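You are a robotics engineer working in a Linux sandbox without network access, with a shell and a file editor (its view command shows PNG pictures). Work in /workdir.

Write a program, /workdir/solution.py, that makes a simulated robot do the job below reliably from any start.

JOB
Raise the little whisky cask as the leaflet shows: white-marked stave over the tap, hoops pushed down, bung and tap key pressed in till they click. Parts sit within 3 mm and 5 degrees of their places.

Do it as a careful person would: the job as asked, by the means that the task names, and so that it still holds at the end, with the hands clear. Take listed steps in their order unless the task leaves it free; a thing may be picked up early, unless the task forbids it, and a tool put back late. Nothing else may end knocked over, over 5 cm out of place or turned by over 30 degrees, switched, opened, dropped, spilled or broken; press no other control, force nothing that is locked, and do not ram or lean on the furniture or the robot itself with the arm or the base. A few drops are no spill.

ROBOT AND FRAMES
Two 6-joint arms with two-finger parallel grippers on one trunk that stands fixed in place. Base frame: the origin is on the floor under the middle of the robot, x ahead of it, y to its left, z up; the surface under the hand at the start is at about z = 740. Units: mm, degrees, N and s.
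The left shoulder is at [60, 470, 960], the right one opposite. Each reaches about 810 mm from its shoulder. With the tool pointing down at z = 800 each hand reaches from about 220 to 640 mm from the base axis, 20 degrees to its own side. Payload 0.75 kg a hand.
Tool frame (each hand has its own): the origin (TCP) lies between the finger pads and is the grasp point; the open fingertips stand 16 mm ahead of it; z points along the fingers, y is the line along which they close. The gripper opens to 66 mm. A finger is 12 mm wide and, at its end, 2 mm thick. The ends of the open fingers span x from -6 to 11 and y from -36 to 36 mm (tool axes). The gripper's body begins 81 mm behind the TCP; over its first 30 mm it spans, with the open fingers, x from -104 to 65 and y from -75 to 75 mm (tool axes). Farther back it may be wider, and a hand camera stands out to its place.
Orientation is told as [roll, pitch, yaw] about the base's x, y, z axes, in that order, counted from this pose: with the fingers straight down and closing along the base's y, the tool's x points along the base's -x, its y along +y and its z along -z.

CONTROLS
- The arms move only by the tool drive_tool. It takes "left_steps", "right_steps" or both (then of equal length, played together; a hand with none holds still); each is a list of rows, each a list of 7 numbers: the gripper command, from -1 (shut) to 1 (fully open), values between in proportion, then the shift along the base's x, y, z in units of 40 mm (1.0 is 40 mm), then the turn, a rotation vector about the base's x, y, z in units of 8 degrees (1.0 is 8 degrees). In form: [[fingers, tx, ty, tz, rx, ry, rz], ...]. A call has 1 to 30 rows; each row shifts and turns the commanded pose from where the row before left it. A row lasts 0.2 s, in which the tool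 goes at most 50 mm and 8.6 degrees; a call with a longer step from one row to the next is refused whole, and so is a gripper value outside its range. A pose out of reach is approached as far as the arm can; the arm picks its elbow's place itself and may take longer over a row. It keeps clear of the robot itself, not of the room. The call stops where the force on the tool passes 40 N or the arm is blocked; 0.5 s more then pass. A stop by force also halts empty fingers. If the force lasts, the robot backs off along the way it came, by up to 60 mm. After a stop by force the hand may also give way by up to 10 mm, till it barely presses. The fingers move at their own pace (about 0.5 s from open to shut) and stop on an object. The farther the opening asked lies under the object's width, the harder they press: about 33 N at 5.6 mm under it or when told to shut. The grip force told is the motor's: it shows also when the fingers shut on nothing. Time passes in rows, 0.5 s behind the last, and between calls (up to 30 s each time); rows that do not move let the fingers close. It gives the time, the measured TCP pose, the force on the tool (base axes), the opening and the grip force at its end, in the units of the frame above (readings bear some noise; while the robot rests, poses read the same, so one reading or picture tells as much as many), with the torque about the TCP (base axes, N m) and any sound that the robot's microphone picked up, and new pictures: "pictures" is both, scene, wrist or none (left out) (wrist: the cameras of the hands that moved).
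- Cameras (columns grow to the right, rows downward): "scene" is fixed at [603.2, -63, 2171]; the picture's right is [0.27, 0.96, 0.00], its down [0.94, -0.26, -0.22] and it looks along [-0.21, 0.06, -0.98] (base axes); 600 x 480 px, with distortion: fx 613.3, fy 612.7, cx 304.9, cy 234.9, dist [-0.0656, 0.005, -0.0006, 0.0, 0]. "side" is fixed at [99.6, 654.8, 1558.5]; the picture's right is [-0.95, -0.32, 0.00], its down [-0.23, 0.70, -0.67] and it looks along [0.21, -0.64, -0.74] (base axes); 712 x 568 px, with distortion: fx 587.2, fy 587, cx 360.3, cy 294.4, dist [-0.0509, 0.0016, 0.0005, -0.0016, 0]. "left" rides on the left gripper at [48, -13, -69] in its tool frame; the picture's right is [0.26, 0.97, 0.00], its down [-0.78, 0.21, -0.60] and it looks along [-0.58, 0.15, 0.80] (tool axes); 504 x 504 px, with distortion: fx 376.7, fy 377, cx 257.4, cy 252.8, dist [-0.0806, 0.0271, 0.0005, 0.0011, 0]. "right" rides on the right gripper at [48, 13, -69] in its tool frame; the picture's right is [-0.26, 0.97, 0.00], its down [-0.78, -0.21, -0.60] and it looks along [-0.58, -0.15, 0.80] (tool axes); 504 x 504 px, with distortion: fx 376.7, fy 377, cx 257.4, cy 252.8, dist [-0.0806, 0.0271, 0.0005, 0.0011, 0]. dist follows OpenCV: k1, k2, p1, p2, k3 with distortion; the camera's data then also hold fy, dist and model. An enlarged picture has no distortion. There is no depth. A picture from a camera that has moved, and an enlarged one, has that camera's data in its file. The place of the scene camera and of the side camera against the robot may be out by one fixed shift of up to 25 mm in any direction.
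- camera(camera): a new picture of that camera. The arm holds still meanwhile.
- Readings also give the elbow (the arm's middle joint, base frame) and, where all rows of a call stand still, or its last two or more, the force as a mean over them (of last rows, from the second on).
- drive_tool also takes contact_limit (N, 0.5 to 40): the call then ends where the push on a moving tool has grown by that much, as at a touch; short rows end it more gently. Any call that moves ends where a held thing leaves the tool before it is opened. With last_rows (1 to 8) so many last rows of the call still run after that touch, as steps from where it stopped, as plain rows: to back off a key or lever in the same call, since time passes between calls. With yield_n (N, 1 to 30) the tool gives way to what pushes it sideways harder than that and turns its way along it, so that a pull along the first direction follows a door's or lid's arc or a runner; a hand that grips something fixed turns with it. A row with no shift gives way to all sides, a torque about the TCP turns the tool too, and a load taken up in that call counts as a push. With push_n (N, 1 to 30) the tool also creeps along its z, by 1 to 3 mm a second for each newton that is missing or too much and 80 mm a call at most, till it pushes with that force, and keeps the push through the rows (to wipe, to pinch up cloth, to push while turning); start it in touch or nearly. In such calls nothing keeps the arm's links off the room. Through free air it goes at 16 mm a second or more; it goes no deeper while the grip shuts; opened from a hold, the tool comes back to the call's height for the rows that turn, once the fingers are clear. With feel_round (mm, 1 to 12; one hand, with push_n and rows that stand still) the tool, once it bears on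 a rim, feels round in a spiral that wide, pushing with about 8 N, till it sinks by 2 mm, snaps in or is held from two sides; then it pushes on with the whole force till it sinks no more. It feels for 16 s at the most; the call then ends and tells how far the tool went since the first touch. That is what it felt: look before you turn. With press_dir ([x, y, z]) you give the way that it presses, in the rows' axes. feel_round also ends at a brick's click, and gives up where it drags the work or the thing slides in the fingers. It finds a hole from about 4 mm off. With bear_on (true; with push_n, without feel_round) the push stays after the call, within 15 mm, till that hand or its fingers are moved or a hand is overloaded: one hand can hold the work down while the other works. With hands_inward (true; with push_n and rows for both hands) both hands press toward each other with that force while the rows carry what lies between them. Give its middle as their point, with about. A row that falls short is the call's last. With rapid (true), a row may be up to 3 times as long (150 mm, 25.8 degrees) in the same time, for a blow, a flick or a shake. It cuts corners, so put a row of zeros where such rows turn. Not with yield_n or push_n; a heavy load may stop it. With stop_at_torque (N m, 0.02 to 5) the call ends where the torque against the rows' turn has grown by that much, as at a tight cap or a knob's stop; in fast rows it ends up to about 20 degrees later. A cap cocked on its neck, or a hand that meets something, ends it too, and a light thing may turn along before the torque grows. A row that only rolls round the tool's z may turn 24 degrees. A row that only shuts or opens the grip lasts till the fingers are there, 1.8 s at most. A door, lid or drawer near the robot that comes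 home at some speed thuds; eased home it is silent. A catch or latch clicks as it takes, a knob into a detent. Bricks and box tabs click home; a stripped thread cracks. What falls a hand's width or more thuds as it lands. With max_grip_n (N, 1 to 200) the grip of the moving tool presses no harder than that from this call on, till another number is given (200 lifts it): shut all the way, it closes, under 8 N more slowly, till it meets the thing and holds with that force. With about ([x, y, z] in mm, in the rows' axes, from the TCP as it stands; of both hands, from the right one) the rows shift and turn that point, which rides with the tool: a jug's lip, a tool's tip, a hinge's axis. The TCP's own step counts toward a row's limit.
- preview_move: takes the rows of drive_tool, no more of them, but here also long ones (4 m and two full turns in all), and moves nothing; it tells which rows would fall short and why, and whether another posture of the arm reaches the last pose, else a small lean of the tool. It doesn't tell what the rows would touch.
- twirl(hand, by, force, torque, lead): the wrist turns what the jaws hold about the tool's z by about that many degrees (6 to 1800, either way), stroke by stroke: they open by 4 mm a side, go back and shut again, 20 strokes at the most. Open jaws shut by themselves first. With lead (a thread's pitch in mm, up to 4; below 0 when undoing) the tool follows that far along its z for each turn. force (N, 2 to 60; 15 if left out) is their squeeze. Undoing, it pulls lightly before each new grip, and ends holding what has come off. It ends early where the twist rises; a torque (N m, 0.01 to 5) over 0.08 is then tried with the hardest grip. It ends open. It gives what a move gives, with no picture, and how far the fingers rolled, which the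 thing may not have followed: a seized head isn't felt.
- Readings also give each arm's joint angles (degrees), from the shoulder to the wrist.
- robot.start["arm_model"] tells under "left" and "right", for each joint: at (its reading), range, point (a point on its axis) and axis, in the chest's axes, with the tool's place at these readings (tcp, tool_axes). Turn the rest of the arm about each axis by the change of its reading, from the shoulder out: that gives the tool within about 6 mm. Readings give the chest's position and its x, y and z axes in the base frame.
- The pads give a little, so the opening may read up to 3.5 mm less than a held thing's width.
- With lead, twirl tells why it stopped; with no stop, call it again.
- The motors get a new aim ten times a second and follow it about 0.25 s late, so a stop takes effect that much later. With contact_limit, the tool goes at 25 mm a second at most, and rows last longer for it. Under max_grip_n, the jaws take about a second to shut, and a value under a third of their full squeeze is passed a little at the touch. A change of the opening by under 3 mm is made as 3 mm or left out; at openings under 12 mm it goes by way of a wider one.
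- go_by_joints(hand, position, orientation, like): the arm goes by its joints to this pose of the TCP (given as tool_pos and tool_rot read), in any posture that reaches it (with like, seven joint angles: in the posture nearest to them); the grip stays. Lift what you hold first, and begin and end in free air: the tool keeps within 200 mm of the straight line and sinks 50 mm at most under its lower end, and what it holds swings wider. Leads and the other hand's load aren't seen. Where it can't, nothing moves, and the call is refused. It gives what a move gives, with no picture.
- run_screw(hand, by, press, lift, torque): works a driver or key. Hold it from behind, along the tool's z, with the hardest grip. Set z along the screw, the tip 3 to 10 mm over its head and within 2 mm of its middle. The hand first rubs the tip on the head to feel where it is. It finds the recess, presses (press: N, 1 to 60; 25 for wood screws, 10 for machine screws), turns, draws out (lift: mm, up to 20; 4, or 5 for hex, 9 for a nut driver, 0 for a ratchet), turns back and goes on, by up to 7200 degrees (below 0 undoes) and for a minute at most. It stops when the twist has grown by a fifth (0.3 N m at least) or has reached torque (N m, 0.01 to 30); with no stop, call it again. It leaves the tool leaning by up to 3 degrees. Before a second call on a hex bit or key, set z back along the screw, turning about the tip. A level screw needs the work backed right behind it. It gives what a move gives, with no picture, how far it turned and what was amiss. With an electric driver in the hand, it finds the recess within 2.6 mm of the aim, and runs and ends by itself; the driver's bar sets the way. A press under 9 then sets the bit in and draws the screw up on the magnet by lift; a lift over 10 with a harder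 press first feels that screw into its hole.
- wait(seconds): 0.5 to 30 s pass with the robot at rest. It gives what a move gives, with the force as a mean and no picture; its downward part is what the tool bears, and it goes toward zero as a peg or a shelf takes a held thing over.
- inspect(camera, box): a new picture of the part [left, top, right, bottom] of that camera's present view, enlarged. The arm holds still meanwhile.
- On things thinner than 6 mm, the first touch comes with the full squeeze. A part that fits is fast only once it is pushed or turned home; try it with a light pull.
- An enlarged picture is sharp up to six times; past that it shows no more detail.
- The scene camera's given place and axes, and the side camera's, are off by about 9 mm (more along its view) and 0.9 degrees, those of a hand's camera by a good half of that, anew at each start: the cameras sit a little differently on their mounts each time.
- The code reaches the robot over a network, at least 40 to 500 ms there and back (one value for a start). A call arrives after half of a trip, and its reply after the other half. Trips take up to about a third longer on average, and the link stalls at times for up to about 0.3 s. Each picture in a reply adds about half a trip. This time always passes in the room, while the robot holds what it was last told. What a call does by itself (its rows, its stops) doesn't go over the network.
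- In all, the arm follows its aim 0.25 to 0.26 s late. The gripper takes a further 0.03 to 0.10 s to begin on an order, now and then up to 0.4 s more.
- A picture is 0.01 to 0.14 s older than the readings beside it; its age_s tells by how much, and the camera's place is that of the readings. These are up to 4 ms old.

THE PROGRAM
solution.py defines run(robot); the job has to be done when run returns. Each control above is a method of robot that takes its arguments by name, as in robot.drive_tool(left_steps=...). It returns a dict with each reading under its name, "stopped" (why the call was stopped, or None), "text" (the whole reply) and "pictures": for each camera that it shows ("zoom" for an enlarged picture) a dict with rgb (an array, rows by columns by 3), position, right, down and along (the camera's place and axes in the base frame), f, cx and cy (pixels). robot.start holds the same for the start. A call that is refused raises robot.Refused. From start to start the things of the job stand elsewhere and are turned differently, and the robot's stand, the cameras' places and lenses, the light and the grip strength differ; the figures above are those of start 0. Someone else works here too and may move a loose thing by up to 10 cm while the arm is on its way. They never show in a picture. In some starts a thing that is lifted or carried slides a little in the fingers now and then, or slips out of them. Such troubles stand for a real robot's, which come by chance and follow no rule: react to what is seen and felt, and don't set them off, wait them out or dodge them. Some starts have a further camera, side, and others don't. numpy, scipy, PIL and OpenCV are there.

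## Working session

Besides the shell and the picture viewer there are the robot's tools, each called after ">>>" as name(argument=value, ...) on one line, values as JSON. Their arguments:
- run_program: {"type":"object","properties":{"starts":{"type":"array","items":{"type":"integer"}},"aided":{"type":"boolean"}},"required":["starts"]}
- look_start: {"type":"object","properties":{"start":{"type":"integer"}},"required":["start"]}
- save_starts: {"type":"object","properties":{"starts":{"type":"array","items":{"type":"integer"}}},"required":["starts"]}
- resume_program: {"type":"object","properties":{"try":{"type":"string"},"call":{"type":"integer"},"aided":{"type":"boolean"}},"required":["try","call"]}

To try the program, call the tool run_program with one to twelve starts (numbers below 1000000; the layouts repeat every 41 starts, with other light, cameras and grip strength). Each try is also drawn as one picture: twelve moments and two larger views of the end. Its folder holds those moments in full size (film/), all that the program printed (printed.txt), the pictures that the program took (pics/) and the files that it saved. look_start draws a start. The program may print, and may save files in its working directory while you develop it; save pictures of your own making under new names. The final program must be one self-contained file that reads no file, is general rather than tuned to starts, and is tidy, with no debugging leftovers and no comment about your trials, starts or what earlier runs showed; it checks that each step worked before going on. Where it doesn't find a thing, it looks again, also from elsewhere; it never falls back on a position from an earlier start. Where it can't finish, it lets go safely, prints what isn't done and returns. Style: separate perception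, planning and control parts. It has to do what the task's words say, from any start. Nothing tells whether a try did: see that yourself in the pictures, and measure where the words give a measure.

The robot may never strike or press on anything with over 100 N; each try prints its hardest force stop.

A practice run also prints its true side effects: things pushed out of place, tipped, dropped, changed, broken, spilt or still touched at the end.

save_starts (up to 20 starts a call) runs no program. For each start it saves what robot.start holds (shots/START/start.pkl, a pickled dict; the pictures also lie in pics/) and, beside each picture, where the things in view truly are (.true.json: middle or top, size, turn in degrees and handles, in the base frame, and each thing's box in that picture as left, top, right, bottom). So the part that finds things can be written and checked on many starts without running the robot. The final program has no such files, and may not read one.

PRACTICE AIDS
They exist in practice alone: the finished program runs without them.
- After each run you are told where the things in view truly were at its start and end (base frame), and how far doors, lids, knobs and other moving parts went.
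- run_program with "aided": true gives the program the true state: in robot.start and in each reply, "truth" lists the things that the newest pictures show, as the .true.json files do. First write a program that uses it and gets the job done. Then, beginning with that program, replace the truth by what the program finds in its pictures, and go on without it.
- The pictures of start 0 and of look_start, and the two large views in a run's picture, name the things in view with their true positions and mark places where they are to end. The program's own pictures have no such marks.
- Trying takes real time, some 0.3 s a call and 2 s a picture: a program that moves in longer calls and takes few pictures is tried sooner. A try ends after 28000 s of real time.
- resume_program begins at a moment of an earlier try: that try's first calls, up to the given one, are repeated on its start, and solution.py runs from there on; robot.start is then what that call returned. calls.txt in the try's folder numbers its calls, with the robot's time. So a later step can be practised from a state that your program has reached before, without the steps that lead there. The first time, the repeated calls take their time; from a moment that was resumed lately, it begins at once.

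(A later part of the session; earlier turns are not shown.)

```bash
cd /workdir; cat src/30_*.py src/35_*.py
```

```text
# ======================================================================================
# Perception: pictures, and the fitting of shapes to their edges
# ======================================================================================

class Shot:
    """A picture with its lens, the camera's pose as far as it is known, and the solids that block its view."""

    def __init__(self, picture):
        self.rgb = picture["rgb"]
        self.focal = np.array([picture["f"], picture.get("fy", picture["f"])])
        self.centre = np.array([picture["cx"], picture["cy"]])
        self.distortion = np.array(picture.get("dist", np.zeros(5)), float)
        u, _, vt = np.linalg.svd(np.column_stack([picture["right"], picture["down"], picture["along"]]))
        self.pose = Pose(u @ vt, picture["position"])
        self.size = np.array(self.rgb.shape[1::-1])
        self.tone = cv2.GaussianBlur(np.sqrt(self.rgb.astype(np.float32) + 6) * 16, (0, 0), 0.8)
        self.free = np.ones(self.rgb.shape[:2], np.uint8)
        self.blockers, self._grain = [], {}

    def image_of(self, local):
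        xy = local[..., :2] / np.maximum(local[..., 2:], 1.0)
        x, y = xy[..., 0], xy[..., 1]
        r2 = np.minimum(x * x + y * y, 2.0)
        k1, k2, p1, p2 = self.distortion[:4]
        k = 1 + k1 * r2 + k2 * r2 * r2
        bent = np.stack([x * k + 2 * p1 * x * y + p2 * (r2 + 2 * x * x), y * k + p1 * (r2 + 2 * y * y) + 2 * p2 * x * y], -1)
        return bent * self.focal + self.centre

    def project(self, points):
        return self.image_of(self.pose.local(points))

    def rays(self, pixels):
        lens = np.array([[self.focal[0], 0, self.centre[0]], [0, self.focal[1], self.centre[1]], [0, 0, 1]])
        flat = cv2.undistortPoints(np.array(pixels, float).reshape(-1, 1, 2), lens, self.distortion)[:, 0]
        return unit(np.c_[flat, np.ones(len(flat))]) @ self.pose.R.T

    def on_level(self, pixels, z):
        rays = self.rays(pixels)
        return self.pose.t + rays * ((z - self.pose.t[2]) / np.minimum(rays[:, 2], -1e-3))[:, None]

    def shows(self, points):
        """Which points lie in the picture and not behind the camera's own fingers."""
        local = self.pose.local(points)
        pixels = self.image_of(local)
        inside = (pixels > 3).all(-1) & (pixels < self.size - 4).all(-1) & (local[..., 2] > 20)
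        whole = np.clip(pixels, 0, self.size - 1).astype(int)
        return inside & (self.free[whole[..., 1], whole[..., 0]] > 0)

    def silhouette(self, clouds, margin=0):
        """Which pixels the hulls of these clouds of points cover."""
        mask = np.zeros_like(self.free)
        for points in clouds:
            points = points[self.pose.local(points)[:, 2] > 5]
            if len(points) > 2:
                corners = np.round(np.clip(self.project(points), -3000, 3000) * 8).astype(np.int32)
                cv2.fillConvexPoly(mask, cv2.convexHull(corners), 1, shift=3)
        return cv2.dilate(mask, cv2.getStructuringElement(cv2.MORPH_ELLIPSE, (2 * margin + 1,) * 2)) > 0

    def cover(self, points, margin):
        """Leave out of all searches what the hull of these points covers."""
        self.free[self.silhouette([points], margin)] = 0

    def hue(self):
        colour = cv2.GaussianBlur(self.rgb.astype(np.float32), (0, 0), 1.0) + 4
        return colour / colour.sum(2, keepdims=True)

    def oddness(self):
        """How far each pixel's hue is from that of the table's cloth."""
        spots = table_grid(12)
        spots = spots[self.shows(spots)]
        spots = spots[unhidden(spots, self.pose.t, FIXTURE_SOLIDS + self.blockers)]
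        cloth = np.median(self.sample(self.hue, self.project(spots)), axis=0) if len(spots) else 0
        return np.linalg.norm(self.hue - cloth, axis=2)

    def off_cloth(self):
        return (self.oddness > 0.06).astype(np.uint8) * self.free

    def edge_normals(self, edges):
        pixels = self.project(edges[:, :3])
        along = unit(self.project(edges[:, :3] + 0.2 * edges[:, 3:]) - pixels)
        return pixels, np.c_[-along[:, 1], along[:, 0]]

    def grain(self, blur):
        """Per pixel, the direction of the edge there as a doubled angle; near 0 where there is none."""
        if blur not in self._grain:
            gx, gy = cv2.Sobel(self.tone, cv2.CV_32F, 1, 0) / 8, cv2.Sobel(self.tone, cv2.CV_32F, 0, 1) / 8
            xx, yy, xy = (gx * gx).sum(2), (gy * gy).sum(2), (gx * gy).sum(2)
            sharp = np.dstack([xx - yy, 2 * xy]) * (self.free / (xx + yy + 9))[..., None]
            self._grain[blur] = cv2.GaussianBlur(sharp, (0, 0), blur)
        return self._grain[blur]

    def sample(self, image, pixels):
        pixels = np.asarray(pixels, np.float32)
        flat = pixels.reshape(-1, pixels.shape[-2], 2)
        values = cv2.remap(image, flat, None, cv2.INTER_LINEAR, borderMode=cv2.BORDER_REPLICATE)
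        return values.reshape(pixels.shape[:-1] + image.shape[2:])

    def find_edges(self, pixels, normals, reach, faintest=1.5):
        """For each pixel, how far along its normal the likeliest edge lies, and whether there is one."""
        steps = np.arange(-reach - 2, reach + 3)
        across = pixels[:, None] + normals[:, None] * steps[None, :, None]
        along = np.c_[-normals[:, 1], normals[:, 0]][:, None]
        profile = sum(self.sample(self.tone, across + k * along) for k in (-2, -1, 0, 1, 2)) / 5
        slope = np.linalg.norm(profile[:, 2:] - profile[:, :-2], axis=2) / 2
        middle, steps = slope[:, 1:-1], steps[2:-2]
        peak = (middle >= slope[:, 2:]) & (middle > slope[:, :-2]) & (middle > faintest)
        merit = peak * np.sqrt(np.minimum(middle, 25)) * np.exp(-0.5 * (steps / (0.6 * reach)) ** 2)
        best, rows = merit.argmax(1), np.arange(len(pixels))
        a, b, c = (slope[rows, best + k] for k in range(3))
        return steps[best] + 0.5 * (a - c) / np.minimum(a - 2 * b + c, -1e-6), merit[rows, best] > 0


def doubled(normals):
    return np.stack([normals[..., 0] ** 2 - normals[..., 1] ** 2, 2 * normals[..., 0] * normals[..., 1]], -1)


def moved_edges(pose, edges):
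    return np.c_[pose(edges[:, :3]), edges[:, 3:] @ pose.R.T]


def unhidden(points, eye, solids, grown=-0.25):
    keep = np.ones(len(points), bool)
    for solid in solids:
        keep[keep] = ~solid.hides(points[keep], eye, grown)
    return keep


def seen_edges(shot, things, others=(), clipped=True):
    """The edges of (shape, pose) pairs that the shot should show; other solids may hide them."""
    eye = shot.pose.t
    edges = np.vstack([moved_edges(pose, shape.edges(pose.local(eye))) for shape, pose in things])
    if clipped:
        edges = edges[shot.shows(edges[:, :3])]
    edges = edges[np.abs((unit(edges[:, :3] - eye) * edges[:, 3:]).sum(1)) < 0.995]
    edges = edges[unhidden(edges[:, :3], eye, [s.placed(pose) for shape, pose in things for s in shape.solids])]
    return edges[unhidden(edges[:, :3], eye, [*others, *shot.blockers], 0.8)]


class Fit:
    """The outcome of fitting edges: a step along the allowed motions, and how well it is known."""

    def __init__(self, step, information, support, count):
        self.step, self.information, self.support, self.count = step, information, support, count


def edge_equations(shot, edges, centre, move, reach):
    """Per edge found near where the moved edges show: its pixels for each motion, and its offset."""
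    R = turn(move[3:])
    arms = (edges[:, :3] - centre) @ R.T
    moved = np.c_[arms + centre + move[:3], edges[:, 3:] @ R.T]
    pixels, normals = shot.edge_normals(moved)
    offset, found = shot.find_edges(pixels, normals, reach)
    per_mm = np.stack([((shot.project(moved[:, :3] + 0.01 * e) - pixels) * normals).sum(1) * 100 for e in np.eye(3)], 1)
    return np.c_[per_mm, np.cross(arms, per_mm) * RAD, offset][found & shot.shows(moved[:, :3])]


def fit_edges(views, centre, spread, reaches=(6, 4, 3, 2), motions=np.eye(6), start=None):
    """Move edges rigidly (shift, turn about centre) onto the edges in (shot, edges) views.

    The move is a mix of the rows of motions, each expected within its spread.
    """
    views = [(shot, edges) for shot, edges in views if len(edges) >= 6]
    count = sum(len(edges) for _, edges in views)
    prior = np.diag(1 / np.asarray(spread, float) ** 2)
    step = np.zeros(len(motions)) if start is None else np.array(start, float)
    information, support = 0 * prior, 0.0
    for reach in reaches if views else ():
        equations = np.vstack([edge_equations(shot, edges, centre, step @ motions, reach) for shot, edges in views])
        J, offset, change = equations[:, :6] @ motions.T, equations[:, 6], np.zeros(len(step))
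        for scale in (reach, reach / 2, reach / 3, reach / 4, reach / 4):
            weight = 1 / (1 + ((offset - J @ change) / scale) ** 2) ** 2 / max(1.0, np.sqrt(len(offset)) / 4)
            information = J.T @ (J * weight[:, None])
            change = np.linalg.solve(information + prior, J.T @ (weight * offset) - prior @ step)
        step = step + change
        support = float((np.abs(offset - J @ change) < 1.0).sum()) / count
    return Fit(step, information, support, count)


def edge_scores(shot, edges, poses, blur):
    """For many poses of these edges: how well they lie along the picture's, and how many are in view."""
    if not len(edges):
        return np.zeros((2, len(poses.t)))
    scores, counts = [], []
    for first in range(0, len(poses.t), 2000):
        seen = shot.pose.inverse() @ poses[first:first + 2000]
        local = seen(edges[:, :3]).astype(np.float32)
        ways = (edges[:, 3:] @ seen.R.swapaxes(-1, -2)).astype(np.float32)
        along = unit(ways[..., :2] * local[..., 2:] - local[..., :2] * ways[..., 2:])
        pixels = shot.image_of(local)
        inside = (pixels > 2).all(-1) & (pixels < shot.size - 3).all(-1) & (shot.sample(shot.free, pixels) > 0)
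        scores.append(-((shot.sample(shot.grain(blur), pixels) * doubled(along)).sum(-1) * inside).sum(-1))
        counts.append(inside.sum(-1))
    return np.concatenate(scores), np.concatenate(counts)


def peaks(scores, features, apart, count):
    """The indices of the best scores whose features lie well apart."""
    scores, best = scores.copy(), []
    for _ in range(count):
        best.append(int(scores.argmax()))
        scores[np.linalg.norm(features - features[best[-1]], axis=1) < apart] = -1e9
    return best


def best_shifts(shot, edges, reach, blur, count, variants=((0, 1.0),)):
    """Slide the edges' image over the picture, also turned and scaled: the best (score, pixels)."""
    pixels, normals = shot.edge_normals(edges)
    middle, pad = pixels.mean(0), 3 * reach
    grain = cv2.copyMakeBorder(shot.grain(blur), pad, pad, pad, pad, cv2.BORDER_CONSTANT)
    planes = [np.ascontiguousarray(grain[..., k]) for k in (0, 1)]
    results = []
    for angle, scale in variants:
        R = about_z(angle)[:2, :2]
        varied = (pixels - middle) @ R.T * scale + middle
        score = np.zeros((2 * reach + 1, 2 * reach + 1), np.float32)
        for (x, y), weights in zip(np.round(varied).astype(int) + pad, doubled(normals @ R.T).tolist()):
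            if reach <= x < grain.shape[1] - reach and reach <= y < grain.shape[0] - reach:
                for plane, weight in zip(planes, weights):
                    score += weight * plane[y - reach:y + reach + 1, x - reach:x + reach + 1]
        for _ in range(count):
            y, x = np.unravel_index(score.argmax(), score.shape)
            results.append((float(score[y, x]) / len(edges), varied + (x - reach, y - reach)))
            score[max(y - 5, 0):y + 6, max(x - 5, 0):x + 6] = -1e9
    return sorted(results, key=lambda result: -result[0])[:count]


def step_to_pixels(shot, points, pixels, centre, spread, motions=np.eye(6)):
    """The mix of motions that brings the points' image to these pixels."""
    def image(step):
        move = step @ motions
        return shot.project((points - centre) @ turn(move[3:]).T + centre + move[:3]).ravel()
    step, prior = np.zeros(len(motions)), np.diag(1 / np.asarray(spread, float) ** 2)
    for _ in range(3):
        now = image(step)
        J = np.stack([(image(step + 0.01 * e) - now) * 100 for e in np.eye(len(step))], 1)
        weight = 1 / len(points)
        step = step + np.linalg.solve(weight * J.T @ J + prior, weight * J.T @ (pixels.ravel() - now) - prior @ step)
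    return step


def locate_camera(shot, things, others, spread, search):
    """Correct the shot's pose by things whose places are known; search is the doubt in pixels."""
    before, starts = shot.pose, [np.zeros(6)]
    if search > 5:
        edges = seen_edges(shot, things, others, clipped=False)
        pixels = shot.project(edges[:, :3])
        edges = edges[(pixels > -search).all(1) & (pixels < shot.size + search).all(1)]
        if len(edges) < 20:
            return Fit(np.zeros(6), np.zeros((6, 6)), 0.0, 0)
        edges = edges[::max(1, len(edges) // 220)]
        variants = list(itertools.product((-5, -2.5, 0, 2.5, 5), (0.96, 1, 1.04))) if search > 25 else [(0, 1.0)]
        shifts = best_shifts(shot, edges, search, 2.0 if search > 25 else 1.3, 4 if search > 25 else 1, variants)
        starts += [step_to_pixels(shot, edges[:, :3], moved, before.t, spread) for _, moved in shifts]
    fits = []
    for step in starts:
        for reaches in ((7, 5, 4) if search > 25 else (5, 4), (3, 2, 2)):
            shot.pose = camera_after(before, step)
            edges = seen_edges(shot, things, others)
            shot.pose = before
            fit = fit_edges([(shot, edges)], before.t, spread, reaches, start=step)
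            step = fit.step
        fits.append(fit)
    best = max(fits, key=lambda fit: fit.support * np.sqrt(fit.count) - 0.1 * length(fit.step / spread) ** 2)
    shot.pose = camera_after(before, best.step)
    return best


def camera_after(camera, step):
    """The camera's pose if the things seem moved by this step about the camera's place."""
    R = turn(step[3:]).T
    return Pose(R @ camera.R, camera.t - R @ step[:3])


def cover_fingers(shot, tool, width):
    for side, blade in zip((-1, 1), finger_solids(width)[::2]):
        root = [finger_point(x, d, z, side, width) for x, z in ((-30, -50), (22, -38), (25, -52)) for d in (6, 30)]
        shot.cover(tool(blade.corners), 3)
        shot.cover(tool(np.vstack([blade.corners[4:], root])), 4)


def find_mount(shot, tool, width):
    """The camera's pose in the tool's frame, from the outline of the fingers; and the fit."""
    told = shot.pose
    shot.pose = nominal = tool.inverse() @ told
    edges = finger_edges(width)
    shifts = np.array(list(itertools.product(np.arange(-16, 16.1), np.arange(-14, 14.1), np.arange(-14, 14.1, 2))))
    pixels = shot.project(edges[None, ::2, :3] + shifts[:, None])
    inside = (pixels > 0).all(2) & (pixels < shot.size - 1).all(2)
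    grain = shot.sample(shot.grain(2.0), pixels)
    score = ((grain * doubled(shot.edge_normals(edges[::2])[1])).sum(2) * inside).sum(1)
    fit = fit_edges([(shot, edges)], nominal.t, (7, 7, 7, 0.5, 0.5, 0.5), (8, 6, 4, 3, 2, 2), start=np.r_[shifts[score.argmax()], 0, 0, 0])
    shot.pose = told
    return camera_after(nominal, fit.step), fit



# ======================================================================================
# Perception: finding the bench, and calibrating the arms on it
# ======================================================================================

def find_bench(shot, staves):
    """The bench's pose in the frame that the shot's pose is told in, or None.

    The liner's round top is looked for all over the table.  The rim under it then tells how the
    camera is tilted, and the tap and the rack tell how the bench is turned.
    """
    told = shot.pose
    top = np.vstack([circle(48.7, BASE.TOP, 40), circle(11.8, BASE.NECK, 10), circle(9.0, BASE.NECK, 8)])
    pixels = grid(np.arange(30, 480, 3), np.arange(30, 480, 3))
    centres = np.vstack([shot.on_level(pixels, BASE.TOP + doubt) for doubt in (-25, 0, 25)])
    centres = centres[np.linalg.norm(centres - told.t, axis=1) < 700]
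    scores, _ = edge_scores(shot, top, Pose().shifted(centres - BASE.TOP * EZ), 2.0)
    things, best = FIXTURES + [(stave.shape, stave.pose) for stave in staves], (0.5, None)
    for centre in centres[peaks(scores, shot.project(centres), 30, 4)]:
        shot.pose = told
        bench = Pose(t=centre - BASE.TOP * EZ)
        fit = fit_edges([(shot, np.c_[bench(top[:, :3]), top[:, 3:]])], centre, (20, 20, 20), (6, 4, 3), np.eye(6)[:3])
        bench, centre = bench.shifted(fit.step), centre + fit.step
        rim = np.vstack([circle(77.1, BASE.RIM, 60), circle(68.7, BASE.RIM, 60), circle(77.1, 46.6, 60)])
        rim = rim[unhidden(rim[:, :3], bench.local(told.t), BASE.solids)]
        tilted = bench.turned(grid(span(9, 0.75), span(9, 0.75), [0]), centre)
        bench = tilted[edge_scores(shot, rim, tilted, 1.5)[0].argmax()]
        turns = []
        for yaw in range(0, 360, 20):
            shot.pose = (bench @ standing(0, 0, 0, yaw)).inverse() @ told
            edges, near = seen_edges(shot, things, clipped=False)[::3], span(10, 0.5)
            score = edge_scores(shot, edges, Pose().turned(np.outer(near, EZ), 0), 2.0)[0]
            turns.append((score.max(), yaw + near[score.argmax()]))
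        for _, yaw in sorted(turns)[:-3:-1]:
            shot.pose = (bench @ standing(0, 0, 0, yaw)).inverse() @ told
            fit = locate_camera(shot, things, (), (15, 15, 15, 3, 3, 3), 12)
            if fit.count > 300 and fit.support > best[0]:
                best = fit.support, told @ shot.pose.inverse()
        if best[1] is not None:
            break
    shot.pose = told
    return best[1]


def root_of(information):
    values, vectors = np.linalg.eigh(information)
    return (vectors * np.sqrt(np.maximum(values, 0))).T


def loosened(information, slack):
    """What is left of the information if the value itself wanders by the slack."""
    return np.linalg.solve(np.eye(len(slack)) + information * np.square(slack), information)


class Calibration:
    """Fits an arm's joint offsets, camera mount and stand to all its sightings of the bench."""
    OFFSET_SPREAD = np.array([2, 1.5, 2, 4, 3, 4.0])

    def __init__(self, arm):
        self.arm, self.sightings, self.mounts, self.covariance = arm, [], [], 100 * np.eye(18)

    def see_fingers(self, shot):
        mount, fit = find_mount(shot, self.arm.chain.tool(self.arm.q), self.arm.width)
        if fit.support > 0.5 or not self.mounts:
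            self.mounts.append((mount, loosened(fit.information, [0.2] * 3 + [0.1] * 3) + np.diag([0.005] * 3 + [1.0] * 3)))
            if not self.sightings:
                self.arm.mount = mount

    def see_bench(self, camera, information):
        self.sightings.append((self.arm.q, camera, root_of(loosened(information, [0.25] * 3 + [0.04] * 3))))
        for _ in range(4 if len(self.sightings) < 6 else 2):
            self.improve()

    def sensitivity(self, q):
        """The camera's poses in these postures, and their steps for a step of each unknown."""
        arm = self.arm
        tools = arm.tool_at(q)
        cameras = tools @ arm.mount
        J = np.zeros((len(q), 6, 18))
        J[:, :, :6] = np.kron(np.eye(2), arm.stand.R) @ arm.chain.jacobian(q + arm.offsets, arm.stand.local(cameras.t))
        J[:, :3, 6:9] = J[:, 3:, 9:12] = tools.R
        J[:, :, 12:] = np.eye(6)
        J[:, :3, 15:] = np.cross(np.eye(3), cameras.t[:, None]).swapaxes(1, 2) * RAD
        return cameras, J

    def doubt(self, q):
        """About how far off (mm) things in front of the camera may seem in these postures."""
        J = self.sensitivity(np.atleast_2d(q))[1] * np.array([1, 1, 1, 3, 3, 3])[:, None]
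        return np.sqrt((J @ self.covariance * J).sum((1, 2)))

    def improve(self):
        arm = self.arm
        q, seen, roots = zip(*self.sightings)
        cameras, J = self.sensitivity(np.array(q))
        misses = rotated(np.array(roots), cameras.step_to(Pose.stack(seen)))
        sizes = np.linalg.norm(misses, axis=1)
        weights = 1 / np.hypot(1, sizes / max(3.0, 2 * np.median(sizes) if len(q) > 5 else 1e9))
        rows, targets = list(np.array(roots) @ J * weights[:, None, None]), list(misses * weights[:, None])
        for mount, information in self.mounts:
            rows.append(root_of(information) @ np.eye(18)[6:12])
            targets.append(root_of(information) @ arm.mount.step_to(mount))
        rows += [np.eye(18)[:6] / self.OFFSET_SPREAD[:, None], np.eye(18)[14:17] / [[1.5], [0.15], [0.15]]]
        level = np.r_[arm.stand.inverse().t[2] - TABLE, np.cross(arm.stand.R[:, 2], EZ)[:2] / RAD]
        targets += [-arm.offsets / self.OFFSET_SPREAD, level / [1.5, 0.15, 0.15]]
        rows = np.vstack(rows)
        self.covariance = np.linalg.inv(rows.T @ rows)
        step = self.covariance @ rows.T @ np.concatenate(targets)
        arm.offsets, arm.mount = arm.offsets + step[:6], arm.mount.moved(step[6:12])
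        arm.stand = arm.stand.turned(step[15:], 0).shifted(step[12:15])
```

```bash
cd /workdir; cat src/40_*.py; sed -n 155,170p src/20_shapes.py; cat tmp/mock.py; cat tmp/dev.py | head -60; ls runs
```

```text
# ======================================================================================
# Perception: where the loose things are
# ======================================================================================

class Sighting:
    """A pose read from pictures; support is the share that was found of the count of edges expected there."""

    def __init__(self, pose, support=0.0, count=0, contrast=1.0):
        self.pose, self.support, self.count, self.contrast = pose, support, count, contrast
        self.quality = support - 0.6 * (1 - contrast)
        self.merit = (self.quality - 0.25) * np.sqrt(count)
        self.good = self.quality > 0.5 and self.merit > 1.8


def shifts(*directions):
    return np.array([np.r_[direction, 0, 0, 0] for direction in directions], float)


def swing(axis, pivot=(0, 0, 0)):
    """A turn about an axis through a pivot, as a motion about the origin."""
    return np.r_[np.cross(pivot, axis) * RAD, axis][None]


def match(shots, shape, guess, others, motions, spread, trials=()):
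    """Fit a shape near a guess.  Motions are in its own frame; trials are mixes of them to start from."""
    motions = np.c_[motions[:, :3] @ guess.R.T, motions[:, 3:] @ guess.R.T]
    step = np.zeros(len(motions))
    if len(trials):
        trials, scores = np.pad(trials, ((0, 0), (0, len(motions) - trials.shape[1]))), np.zeros(len(trials))
        for shot in shots:
            edges = seen_edges(shot, [(shape, guess)], others, clipped=False)
            own = moved_edges(guess.inverse(), edges[::1 + len(edges) // 90])
            scores += edge_scores(shot, own, guess.moved(trials @ motions), 2.0)[0]
        step = trials[np.argmax(scores - 0.01 * np.abs(scores).max() * np.linalg.norm(trials / spread, axis=1))]
    for reaches in ((5, 4), (3, 2)):
        pose = guess.moved(step @ motions)
        views = [(shot, moved_edges(guess @ pose.inverse(), seen_edges(shot, [(shape, pose)], others))) for shot in shots]
        fit = fit_edges(views, guess.t, spread, reaches, motions, step)
        step = fit.step
    return Sighting(guess.moved(step @ motions), fit.support, fit.count)


def best_of(sightings):
    return max(sightings, key=lambda sighting: sighting.merit, default=Sighting(None))


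def share_off_cloth(shot, points, blur):
    """For many groups of points: the share that is in view, and the share of those that is not on bare cloth."""
    shown = shot.shows(points)
    mask = cv2.dilate(shot.off_cloth, np.ones((blur, blur), np.uint8))
    columns, rows = np.moveaxis(np.clip(shot.project(points), 0, shot.size - 1).astype(int), -1, 0)
    return shown.mean(1), (shown * mask[rows, columns]).sum(1) / np.maximum(shown.sum(1), 1)


def scan_table(shot, shape, others, count=3):
    """The poses in which a shape most likely lies on the table, going by one picture."""
    guesses = []
    for rest, sketch in shape.rests:
        rest = rest.shifted(-rest(sketch[:, :3]).mean(0) * (1, 1, 0))
        points = rest(sketch[:, :3])
        level, radius = points[:, 2].mean(), np.linalg.norm(points[:, :2], axis=1).max()
        is_round = shape.period < 180 and rest.R[2, 2] > 0.99
        core = points[::6] if is_round and radius > 40 else circle(3, level, 3)[:, :3]
        spots = table_grid(3 if radius > 40 else 2)
        spots = spots[np.linalg.norm(spots - shot.pose.t, axis=1) < 560]
        shown, filled = share_off_cloth(shot, spots[:, None] + core, 7 if len(core) > 3 else 1)
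        spots = spots[(shown > 0.45) & (filled > 0.8)]
        spots = spots[share_off_cloth(shot, spots[:, None] + circle(radius + 12, level, 12)[:, :3], 1)[1] < 0.65]
        if len(core) == 3:
            spots = spots[unhidden(spots + level * EZ, shot.pose.t, [*others, *shot.blockers], 3)]
        if len(spots):
            spot, yaw = grid(range(len(spots)), np.arange(0, 360, 360 if is_round else 12 if radius < 40 else 4)).T
            poses = Pose(about_z(yaw), spots[spot.astype(int)])
            scores, shown = edge_scores(shot, sketch, poses @ rest, 2.0)
            scores = scores / np.maximum(shown, 0.7 * len(sketch))
            features = np.c_[poses.t, 12 * poses.R[:, :2, 0]]
            guesses += [(scores[best], poses[best] @ rest) for best in peaks(scores, features, 12, count)]
    return [pose for score, pose in sorted(guesses, key=lambda guess: -guess[0])[:count] if score > 0.15]


def find_leaflet(shots):
    """The pose of the leaflet's foot, from where the cloth ends; None if that is not clear."""
    half = LEAFLET_WIDTH / 2
    paper = line((5, -half, 0), (5, half, 0), 24)[:, :3]
    cloth = np.vstack([paper[1::2] - 10 * EX, grid([5], np.outer((-1, 1), half + np.array([8, 22, 36])).ravel(), [0])])
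    area, votes = grid(np.arange(150, 370, 2), np.arange(-450, 450, 2), [0]), 0
    for shot in shots:
        shown = shot.shows(area) & unhidden(area, shot.pose.t, shot.blockers)
        bare = shot.sample(shot.oddness, shot.project(area).reshape(110, 450, 2)) < 0.025
        votes = votes + shown.reshape(110, 450) * np.where(bare, -2, 1)
    x, y, yaw = grid(np.arange(200, 315, 3), span(180, 8), span(9, 0.75)).T
    poses = Pose(about_z(yaw), np.c_[x, y, 0 * x])
    on_paper, on_cloth = (np.sign(votes)[tuple(((poses(points)[..., :2] - (150, -450)) // 2).astype(int).T)].mean(0)
                          for points in (paper, cloth))
    scores = on_paper - on_cloth
    return poses[scores.argmax()] if scores.max() > 1.3 else None


def contrast(shots, shape, pose, others):
    """Near 1 if the shape's silhouette differs from the cloth and the cloth shows round it."""
    inside, around = [], []
    clouds = [pose(solid.corners) for solid in shape.solids]
    for shot in shots:
        clear = (shot.free > 0) & ~shot.silhouette([solid.corners for solid in [*others, *shot.blockers]], 2)
        inside += shot.off_cloth[clear & shot.silhouette(clouds)].tolist()
        around += shot.off_cloth[clear & shot.silhouette(clouds, 5) & ~shot.silhouette(clouds, 2)].tolist()
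    return np.mean(inside) - np.mean(around) if inside and around else 0.0


def on_the_table(shots, shape, guess, others, doubt):
    """A thing on the table, looked for within doubt (mm) of a guess."""
    x, y, up = guess.R
    middle = shape.skin.mean(0)
    motions = np.vstack([shifts(x, y), swing(up, middle), shifts(up), swing(x, middle), swing(y, middle)])
    is_round = shape.period < 180 and up[2] > 0.99
    step = max(0.7, doubt / 9)
    trials = grid(span(doubt, step), span(doubt, step), [0] if is_round else span(12, 3))
    found = match(shots, shape, guess, others, motions, (doubt, doubt, 0.01 if is_round else 8, 0.4, 0.2, 0.2), trials)
    return Sighting(found.pose, found.support, found.count, contrast(shots, shape, found.pose, others))


IN_GROOVE = np.vstack([shifts(EX), swing(EX), shifts(EZ, EY), swing(EZ), swing(EY)])


def stave_in_groove(shots, place, others):
    """A stave at its place may lean on the liner as it should, stand upright, lean out, or sit on the rim."""
    spread, trials = (3, 0.6, 0.4, 0.6, 2, 0.15), grid(span(4, 1), span(1, 0.33))
    seated = match(shots, STAVE, stave_seat(place), others, IN_GROOVE, spread, grid(span(4, 1)))
    if seated.support > 0.72 and seated.good:
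        return seated
    guesses = [stave_seat(place, 0, 0.5, lean) for lean in (2.5, 0, -3.5, -7)] + [stave_seat(place, BASE.RIM - BASE.FLOOR, 5, 7.5)]
    other = best_of(match(shots, STAVE, guess, others, IN_GROOVE, spread, trials) for guess in guesses)
    return other if other.support > seated.support + 0.12 and other.merit > seated.merit else seated


def stave_in_slot(shots, guess, others):
    return match(shots, STAVE, guess, others, IN_GROOVE, (0.7, 1.0, 0.3, 0.5, 1.5, 0.2), grid(span(1, 1), span(6, 0.33)))


def on_the_cask(shots, thing, others):
    """A thing at its home, or held up over it, perhaps askew."""
    shape, home = thing.shape, thing.home
    motions = np.vstack([shifts(EZ), swing(EX), swing(EY), swing(EZ), shifts(EX, EY)])
    tilts, yaws = span(9 if shape in HOOPS or shape is LID else 0, 1.5), span(15 if shape is KEY else 0, 3)
    spread = (4, 5, 5, 8 if shape is KEY else 0.01, 1.5, 1.5)
    heights = np.arange(0, CASK_TOP + 5 - home.t[2] if shape in HOOPS else 17, 8)
    found = best_of(match(shots, shape, home.shifted(height * EZ), others, motions, spread, grid(span(5, 1), tilts, tilts, yaws))
                    for height in heights)
    found.pose = max(alike(shape, found.pose), key=lambda pose: pose.R[:, 0] @ thing.pose.R[:, 0])
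    return found


def at_rest(shots, thing, others):
    """A resting thing, looked for about where it is believed to be."""
    if thing.on_table:
        return on_the_table(shots, thing.shape, thing.pose, others, 6)
    if thing.shape is not STAVE:
        return on_the_cask(shots, thing, others)
    place = groove_place(thing.pose)
    return stave_in_slot(shots, thing.pose, others) if place is None else stave_in_groove(shots, place, others)


def whiteness(shots, stave):
    """How pale a stave's top is; wood has far less blue than red."""
    top = stave.pose([(x, 0, STAVE.LENGTH) for x in (-6, 0, 6)])
    hues = [shot.sample(shot.hue, shot.project(top)).mean(0) for shot in shots
            if shot.shows(top).all() and unhidden(top, shot.pose.t, shot.blockers).all()]
    return np.median([hue[2] / hue[0] for hue in hues] or [0])


def in_the_fingers(shots, arm, others):
    """A held thing may have slid along the pads and swung between them; a hoop also droops."""
    x, y, z = arm.grip.R.T
    pad, shape = arm.grip(PAD), arm.held.shape
    lever = np.linalg.norm(shape.skin - pad, axis=1).max()
    droops = shape in HOOPS
    motions = np.vstack([swing(y, pad), shifts(x, z), swing(x, pad), swing(z, pad), shifts(y)])
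    spread = (6, 3, 3, 5 if droops else 0.7, 3 if droops else 1.5, 0.6)
    if droops:
        trials = grid(span(9, 1.5), [0], span(3, 1.5), span(10, 1), span(4, 1))
    else:
        trials = grid(span(12, min(3, 100 / lever)), span(6, 1.2), span(6, 1.2))
    return match(shots, shape, arm.held.pose, others, motions, spread, trials)
        return standing(*self.SLOTS[index], self.SLOT_FLOOR)


class HolderShape(Shape):
    """The block with a hole for the bung and one for the key."""
    TOP, BUNG_X, KEY_X = 17.2, -28.0, 28.0

    def __init__(self):
        top = box_corners(-51.8, 51.8, -20.9, 20.9, self.TOP)
        self.fixed_edges = np.vstack([outline(top, 6), circle(9.9, self.TOP, 10, self.BUNG_X), circle(5.8, self.TOP, 6, self.KEY_X)])
        self.solids = [Solid(np.vstack([top, top * (1, 1, 0)]))]


class HoopShape(Shape):
    """A slightly tapered band; the origin is in the middle of its wide, lower edge."""
    HEIGHT, WALL, period = 14.0, 1.7, 15
# kinematic mock: no pictures, perfect calibration
import os,sys; os.makedirs('/tmp/mock',exist_ok=True); os.chdir('/tmp/mock')
exec(open('/workdir/tmp/dev.py').read())
class Mock:
    class Refused(Exception): pass
    def __init__(s,n):
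        s.start=start_of(n); s.r=dict(s.start,stopped=None,text=''); s.ch={h:Chain(h,s.start) for h in HANDS}
        s.cmd={h:pose_from_reading(s.start[h+'_tool_pos'],s.start[h+'_tool_rot']) for h in HANDS}; s.t=0; s.grip=9
    def out(s,h):
        p=s.cmd[h]; q=s.ch[h].solve(p); assert np.isfinite(q).all(),'unreachable command'
        sv=s.servos[h]; q=q+sv.sag(q); old=s.ch[h].joints_of(s.r[h+'_joint angles']); q=np.clip(old,q-sv.friction(q),q+sv.friction(q)); p=s.ch[h].tool(q)
        s.r=dict(s.r); s.r.update({h+'_tool_pos':p.t.tolist(),h+'_tool_rot':angles_of(p).tolist(),h+'_joint angles':np.insert(q*s.ch[h].signs,2,0).tolist(),'time_s':s.t}); return s.r
    def go_by_joints(s,hand,position,orientation,like): s.cmd[hand]=pose_from_reading(position,orientation); s.t+=1; return s.out(hand)
    def drive_tool(s,**k):
        for h in HANDS:
            for row in k.get(h+'_steps',()):
                st=np.array(row[1:])*ROW_UNITS; assert length(st[:3])<50 and length(st[3:])<8.6 and abs(row[0])<=1
                s.cmd[h]=s.cmd[h].moved(st); s.t+=.2; s.out(h); s.r[h+'_gripper_width']=max(33*(row[0]+1),s.grip-1,0)
        s.t+=.8; return s.r
    def camera(s,camera): s.t+=.4; return s.r
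def true_things(n):
    T={}
    for f in glob.glob(f'/workdir/shots/{n%41}/**/*.true.json',recursive=True):
        d=json.load(open(f))
        for t in (d if isinstance(d,list) else d.get('things',[])): T[t['name']]=np.array(t['centre'])[:2]-MARKED[n%41]+(11,135.9)
    return T
def mock_job(n):
    robot=Mock(n); job=Cooper(robot); robot.servos={a.hand:h.servo for a,h in job.hands.items()}; w=job.world
    for a in w.arms: a.stand=standing(*(MARKED[n%41]-(11,135.9)),TABLE).inverse()
    T=true_things(n); TRUE.clear(); rng=np.random.default_rng(n); sol=list(FIXTURE_SOLIDS)
    for th,nm,d in zip(w.hoops+[w.lid],('large hoop','medium hoop','small hoop','cask lid'),((-90,-175),(130,-190),(-105,305),(-110,145))):
        TRUE[th.shape]=standing(*T.get(nm,d),0); sol+=[x.placed(TRUE[th.shape]) for x in th.shape.solids]+[drum(66,0,14).placed(TRUE[th.shape])]
    for th in (w.bung,w.key):
        for _ in range(999):
            p=standing(rng.uniform(-142,200),rng.uniform(-340,60),0,rng.uniform(0,360))@th.shape.rests[0][0]
            if min(x.gap(p(th.shape.skin)).min() for x in sol)>12 and cdist([p.t[:2]],w.shoulders()[:,:2]).min()<600: break
        TRUE[th.shape]=p; sol+=[x.placed(p) for x in th.shape.solids]
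    return robot,job
TRUE={}; LOG=[]
find_bench=lambda *a: Pose()
find_leaflet=lambda *a: standing(230,0,0)
def _sight(self,shot):
    if len(self.calibration.sightings)<14: self.calibration.see_bench(shot.pose,np.diag([10,10,10,500,500,500.]))
    return True
Hand.sight=_sight
at_rest=lambda shots,thing,others: Sighting(thing.home if thing.shape in HOOPS and not thing.on_table else thing.pose,1,100)
in_the_fingers=lambda shots,arm,others: (LOG.append('!1view') if len(shots)<2 else 0, Sighting(arm.held.pose,1,100))[1]
whiteness=lambda shots,stave: -length(stave.pose.t)
def scan_table(shot,shape,others): p=TRUE[shape](shape.skin); return [TRUE[shape]] if (shot.shows(p)&unhidden(p,shot.pose.t,others)).mean()>.7 and length(p[0]-shot.pose.t)<500 else []
on_the_table=lambda shots,shape,guess,others,doubt: Sighting(guess,float(guess is TRUE[shape]),100)
_take=Hand.take
def take(self,thing,grip):
    self.servo.robot.grip=grip.width
    if thing.shape is not STAVE: LOG.append(f'{thing.name[:3]}:{self.arm.hand[0]}{angle_between((thing.pose@grip.pose).R[:,2],-EZ):.0f}')
    _take(self,thing,grip)
Hand.take=take
_stroke=Hand.stroke
def stroke(self,tool,outward,*a): self.servo.robot.grip=0; LOG.append(f'p{self.arm.hand[0]}{azimuth_of(outward):.0f}/{angle_between(tool.R[:,2],-EZ):.0f}'); _stroke(self,tool,outward,*a)
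Hand.stroke=stroke
def _press(self,force,point,depth): self.line(self.arm.tool.shifted(-(depth-5)*EZ),30); self.clicked=True
Servo.press=_press
if __name__=='__main__':
    import faulthandler,traceback; faulthandler.dump_traceback_later(560,exit=True)
    skip='-s' in sys.argv
    for n in [int(a) for a in sys.argv[1:] if a!='-s']:
        t=time.time(); robot,job=mock_job(n); LOG.clear()
        try:
            for name,step in job.to_do:
                if skip and 'staves' in name:
                    for k,st in enumerate(job.world.staves): st.home=st.pose=stave_seat(k); st.sure=False
                else: step()
                LOG.append(f'[{robot.t:.0f}/{time.time()-t:.0f}]')
        except Mishap as e: print('MISHAP',e,[f.name for f in traceback.extract_tb(e.__traceback__)][1:])
        print(n,'sim',round(robot.t),'cpu',round(time.time()-t),*LOG,flush=True)
import os,glob,pickle,json,time,sys
os.environ['OMP_NUM_THREADS']='1'; os.environ['OPENBLAS_NUM_THREADS']='1'
for f in sorted(glob.glob('/workdir/src/[0-9]*.py')): exec(compile(open(f).read(),f,'exec'))
np.set_printoptions(precision=2,suppress=True,linewidth=200)
def start_of(s): return pickle.load(open(f'/workdir/shots/{s%41}/start.pkl','rb'))
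def canvas(shot,scale=1): return cv2.resize((255*(shot.rgb[...,::-1]/255)**0.7).astype(np.uint8),None,fx=scale,fy=scale,interpolation=cv2.INTER_CUBIC)
def dots(im,uv,scale=1,col=(0,255,255)):
    for p in uv:
        q=((p+.5)*scale-.5)
        if abs(q).max()<5000: cv2.circle(im,(int(round(q[0]*8)),int(round(q[1]*8))),6,col,-1,cv2.LINE_AA,3)
    return im
def montage(ims,n,f='/workdir/tmp/a.png'):
    ims=list(ims)
    while len(ims)%n: ims.append(np.zeros_like(ims[0]))
    cv2.imwrite(f,np.vstack([np.hstack(ims[i:i+n]) for i in range(0,len(ims),n)]))
MARKED=pickle.load(open('/workdir/tmp/marked.pkl','rb'))
LAYOUTS={}
for _s,_m in sorted(MARKED.items()): LAYOUTS.setdefault(tuple(_m),_s)
def ideal_world(s):
    w=World(start_of(s))
    for a in w.arms: a.stand=standing(*(MARKED[s%41]-(11,135.9)),TABLE).inverse(); a.mount=a.chain.tool(a.q).inverse()@Shot(start_of(s)['pictures'][a.hand]).pose
    return w
def load(run):
    out=[]
    with open(glob.glob(f'/workdir/runs/{run}')[0]+'/log.pkl','rb') as f:
        try:
            while True: out.append(pickle.load(f))
        except (EOFError,pickle.UnpicklingError): pass
    return out
def shots_of(run,lo=0,hi=1e9):
    res=[]
    for kind,n,d in load(run):
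        if kind=='shot' and lo<=n<=hi:
            if 'jpg' in d:
                sh=Shot(dict(d['pic'],rgb=cv2.imdecode(d['jpg'],1)[...,::-1])); sh.pose=Pose(*d['pose']); cover_fingers(sh,Pose(*d['tool']),d['width']); sh.blockers=[Solid(c,p.astype(float)) for c,p in d['blockers']]
            else: sh=Shot(d['pic']); sh.pose=Pose(*d['pose']); sh.free=np.unpackbits(d['free'])[:504*504].reshape(504,504)
            sh.d=d; sh.n=n; res.append(sh)
    return res
def topview(shots,z=5,box=(-230,280,-400,400),res=1.0):
    xs=np.arange(box[1],box[0],-res); ys=np.arange(box[3],box[2],-res); P=grid(xs,ys,[z]); best=np.zeros(len(P)); out=np.zeros((len(P),3),np.uint8)
    for sh in shots:
        ok=sh.shows(P); sol=FIXTURE_SOLIDS+[STAVE.solids[0].placed(Pose(*p)) for n,p,_ in sh.d['things'] if n=='stave' and p]
        ok[ok]=unhidden(P[ok],sh.pose.t,[s for s in sol]); d=P-sh.pose.t; w=ok*(-d[:,2])/np.linalg.norm(d,axis=1)**3; take=w>best
        uv=np.round(sh.project(P[take])).astype(int); out[take]=canvas(sh)[uv[:,1],uv[:,0]]; best[take]=w[take]
    return out.reshape(len(xs),len(ys),3)
def zooms_of(run):
    res=collections.defaultdict(list)
    for kind,n,d in load(run):
        if kind=='zoom': sh=Shot(d['pic']); sh.pose=Pose(*d['pose']); sh.d=d; res[d['name']].append(sh)
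    return res
def small(im,k): return cv2.resize(im,(k,k),interpolation=cv2.INTER_AREA)
def pfit(shots,model,p0,reaches=(14,10,7,5,4,3,3),sd=3,slack=.4,show=True):
    """model(p,eye)->visible edges (bench frame); each view may shift a bit"""
    p=np.r_[p0,np.zeros(3*len(shots))].astype(float); n=len(p0); prior=np.r_[np.broadcast_to(1/np.array(sd,float),n),np.full(3*len(shots),3/slack)]; q0=p.copy()
    for reach in reaches:
        rows=[];rhs=[]
        for i,sh in enumerate(shots):
            def f(p): e,_=model(p[:n],sh); e=e.copy(); e[:,:3]+=p[n+3*i:n+3*i+3]; return e
            e=f(p); vis=model(p[:n],sh)[1]&sh.shows(e[:,:3]); px,nr=sh.edge_normals(e); off,found=sh.find_edges(px,nr,reach,1.0); ok=vis&found
            J=np.stack([((sh.project(f(p+.01*d)[:,:3])-px)*nr).sum(1)*100 if k<n or 0<=k-n-3*i<3 else np.zeros(len(e)) for k,d in enumerate(np.eye(len(p)))],1)
003_start1
004_start2
005_start2
006_start2
007_start1
007_start10
007_start2
007_start6
008_start1
008_start2
008_start6
009_start1
009_start2
009_start6
010_start1
010_start2
010_start6
011_start2
012_start0
012_start10
012_start2
012_start32
012_start4
012_start8
013_start2
013_start8
014_start0
014_start1
014_start14
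014_start21
014_start3
014_start32
014_start4
014_start7
015_start0
015_start14
015_start2
015_start3
015_start7
016_start2
```

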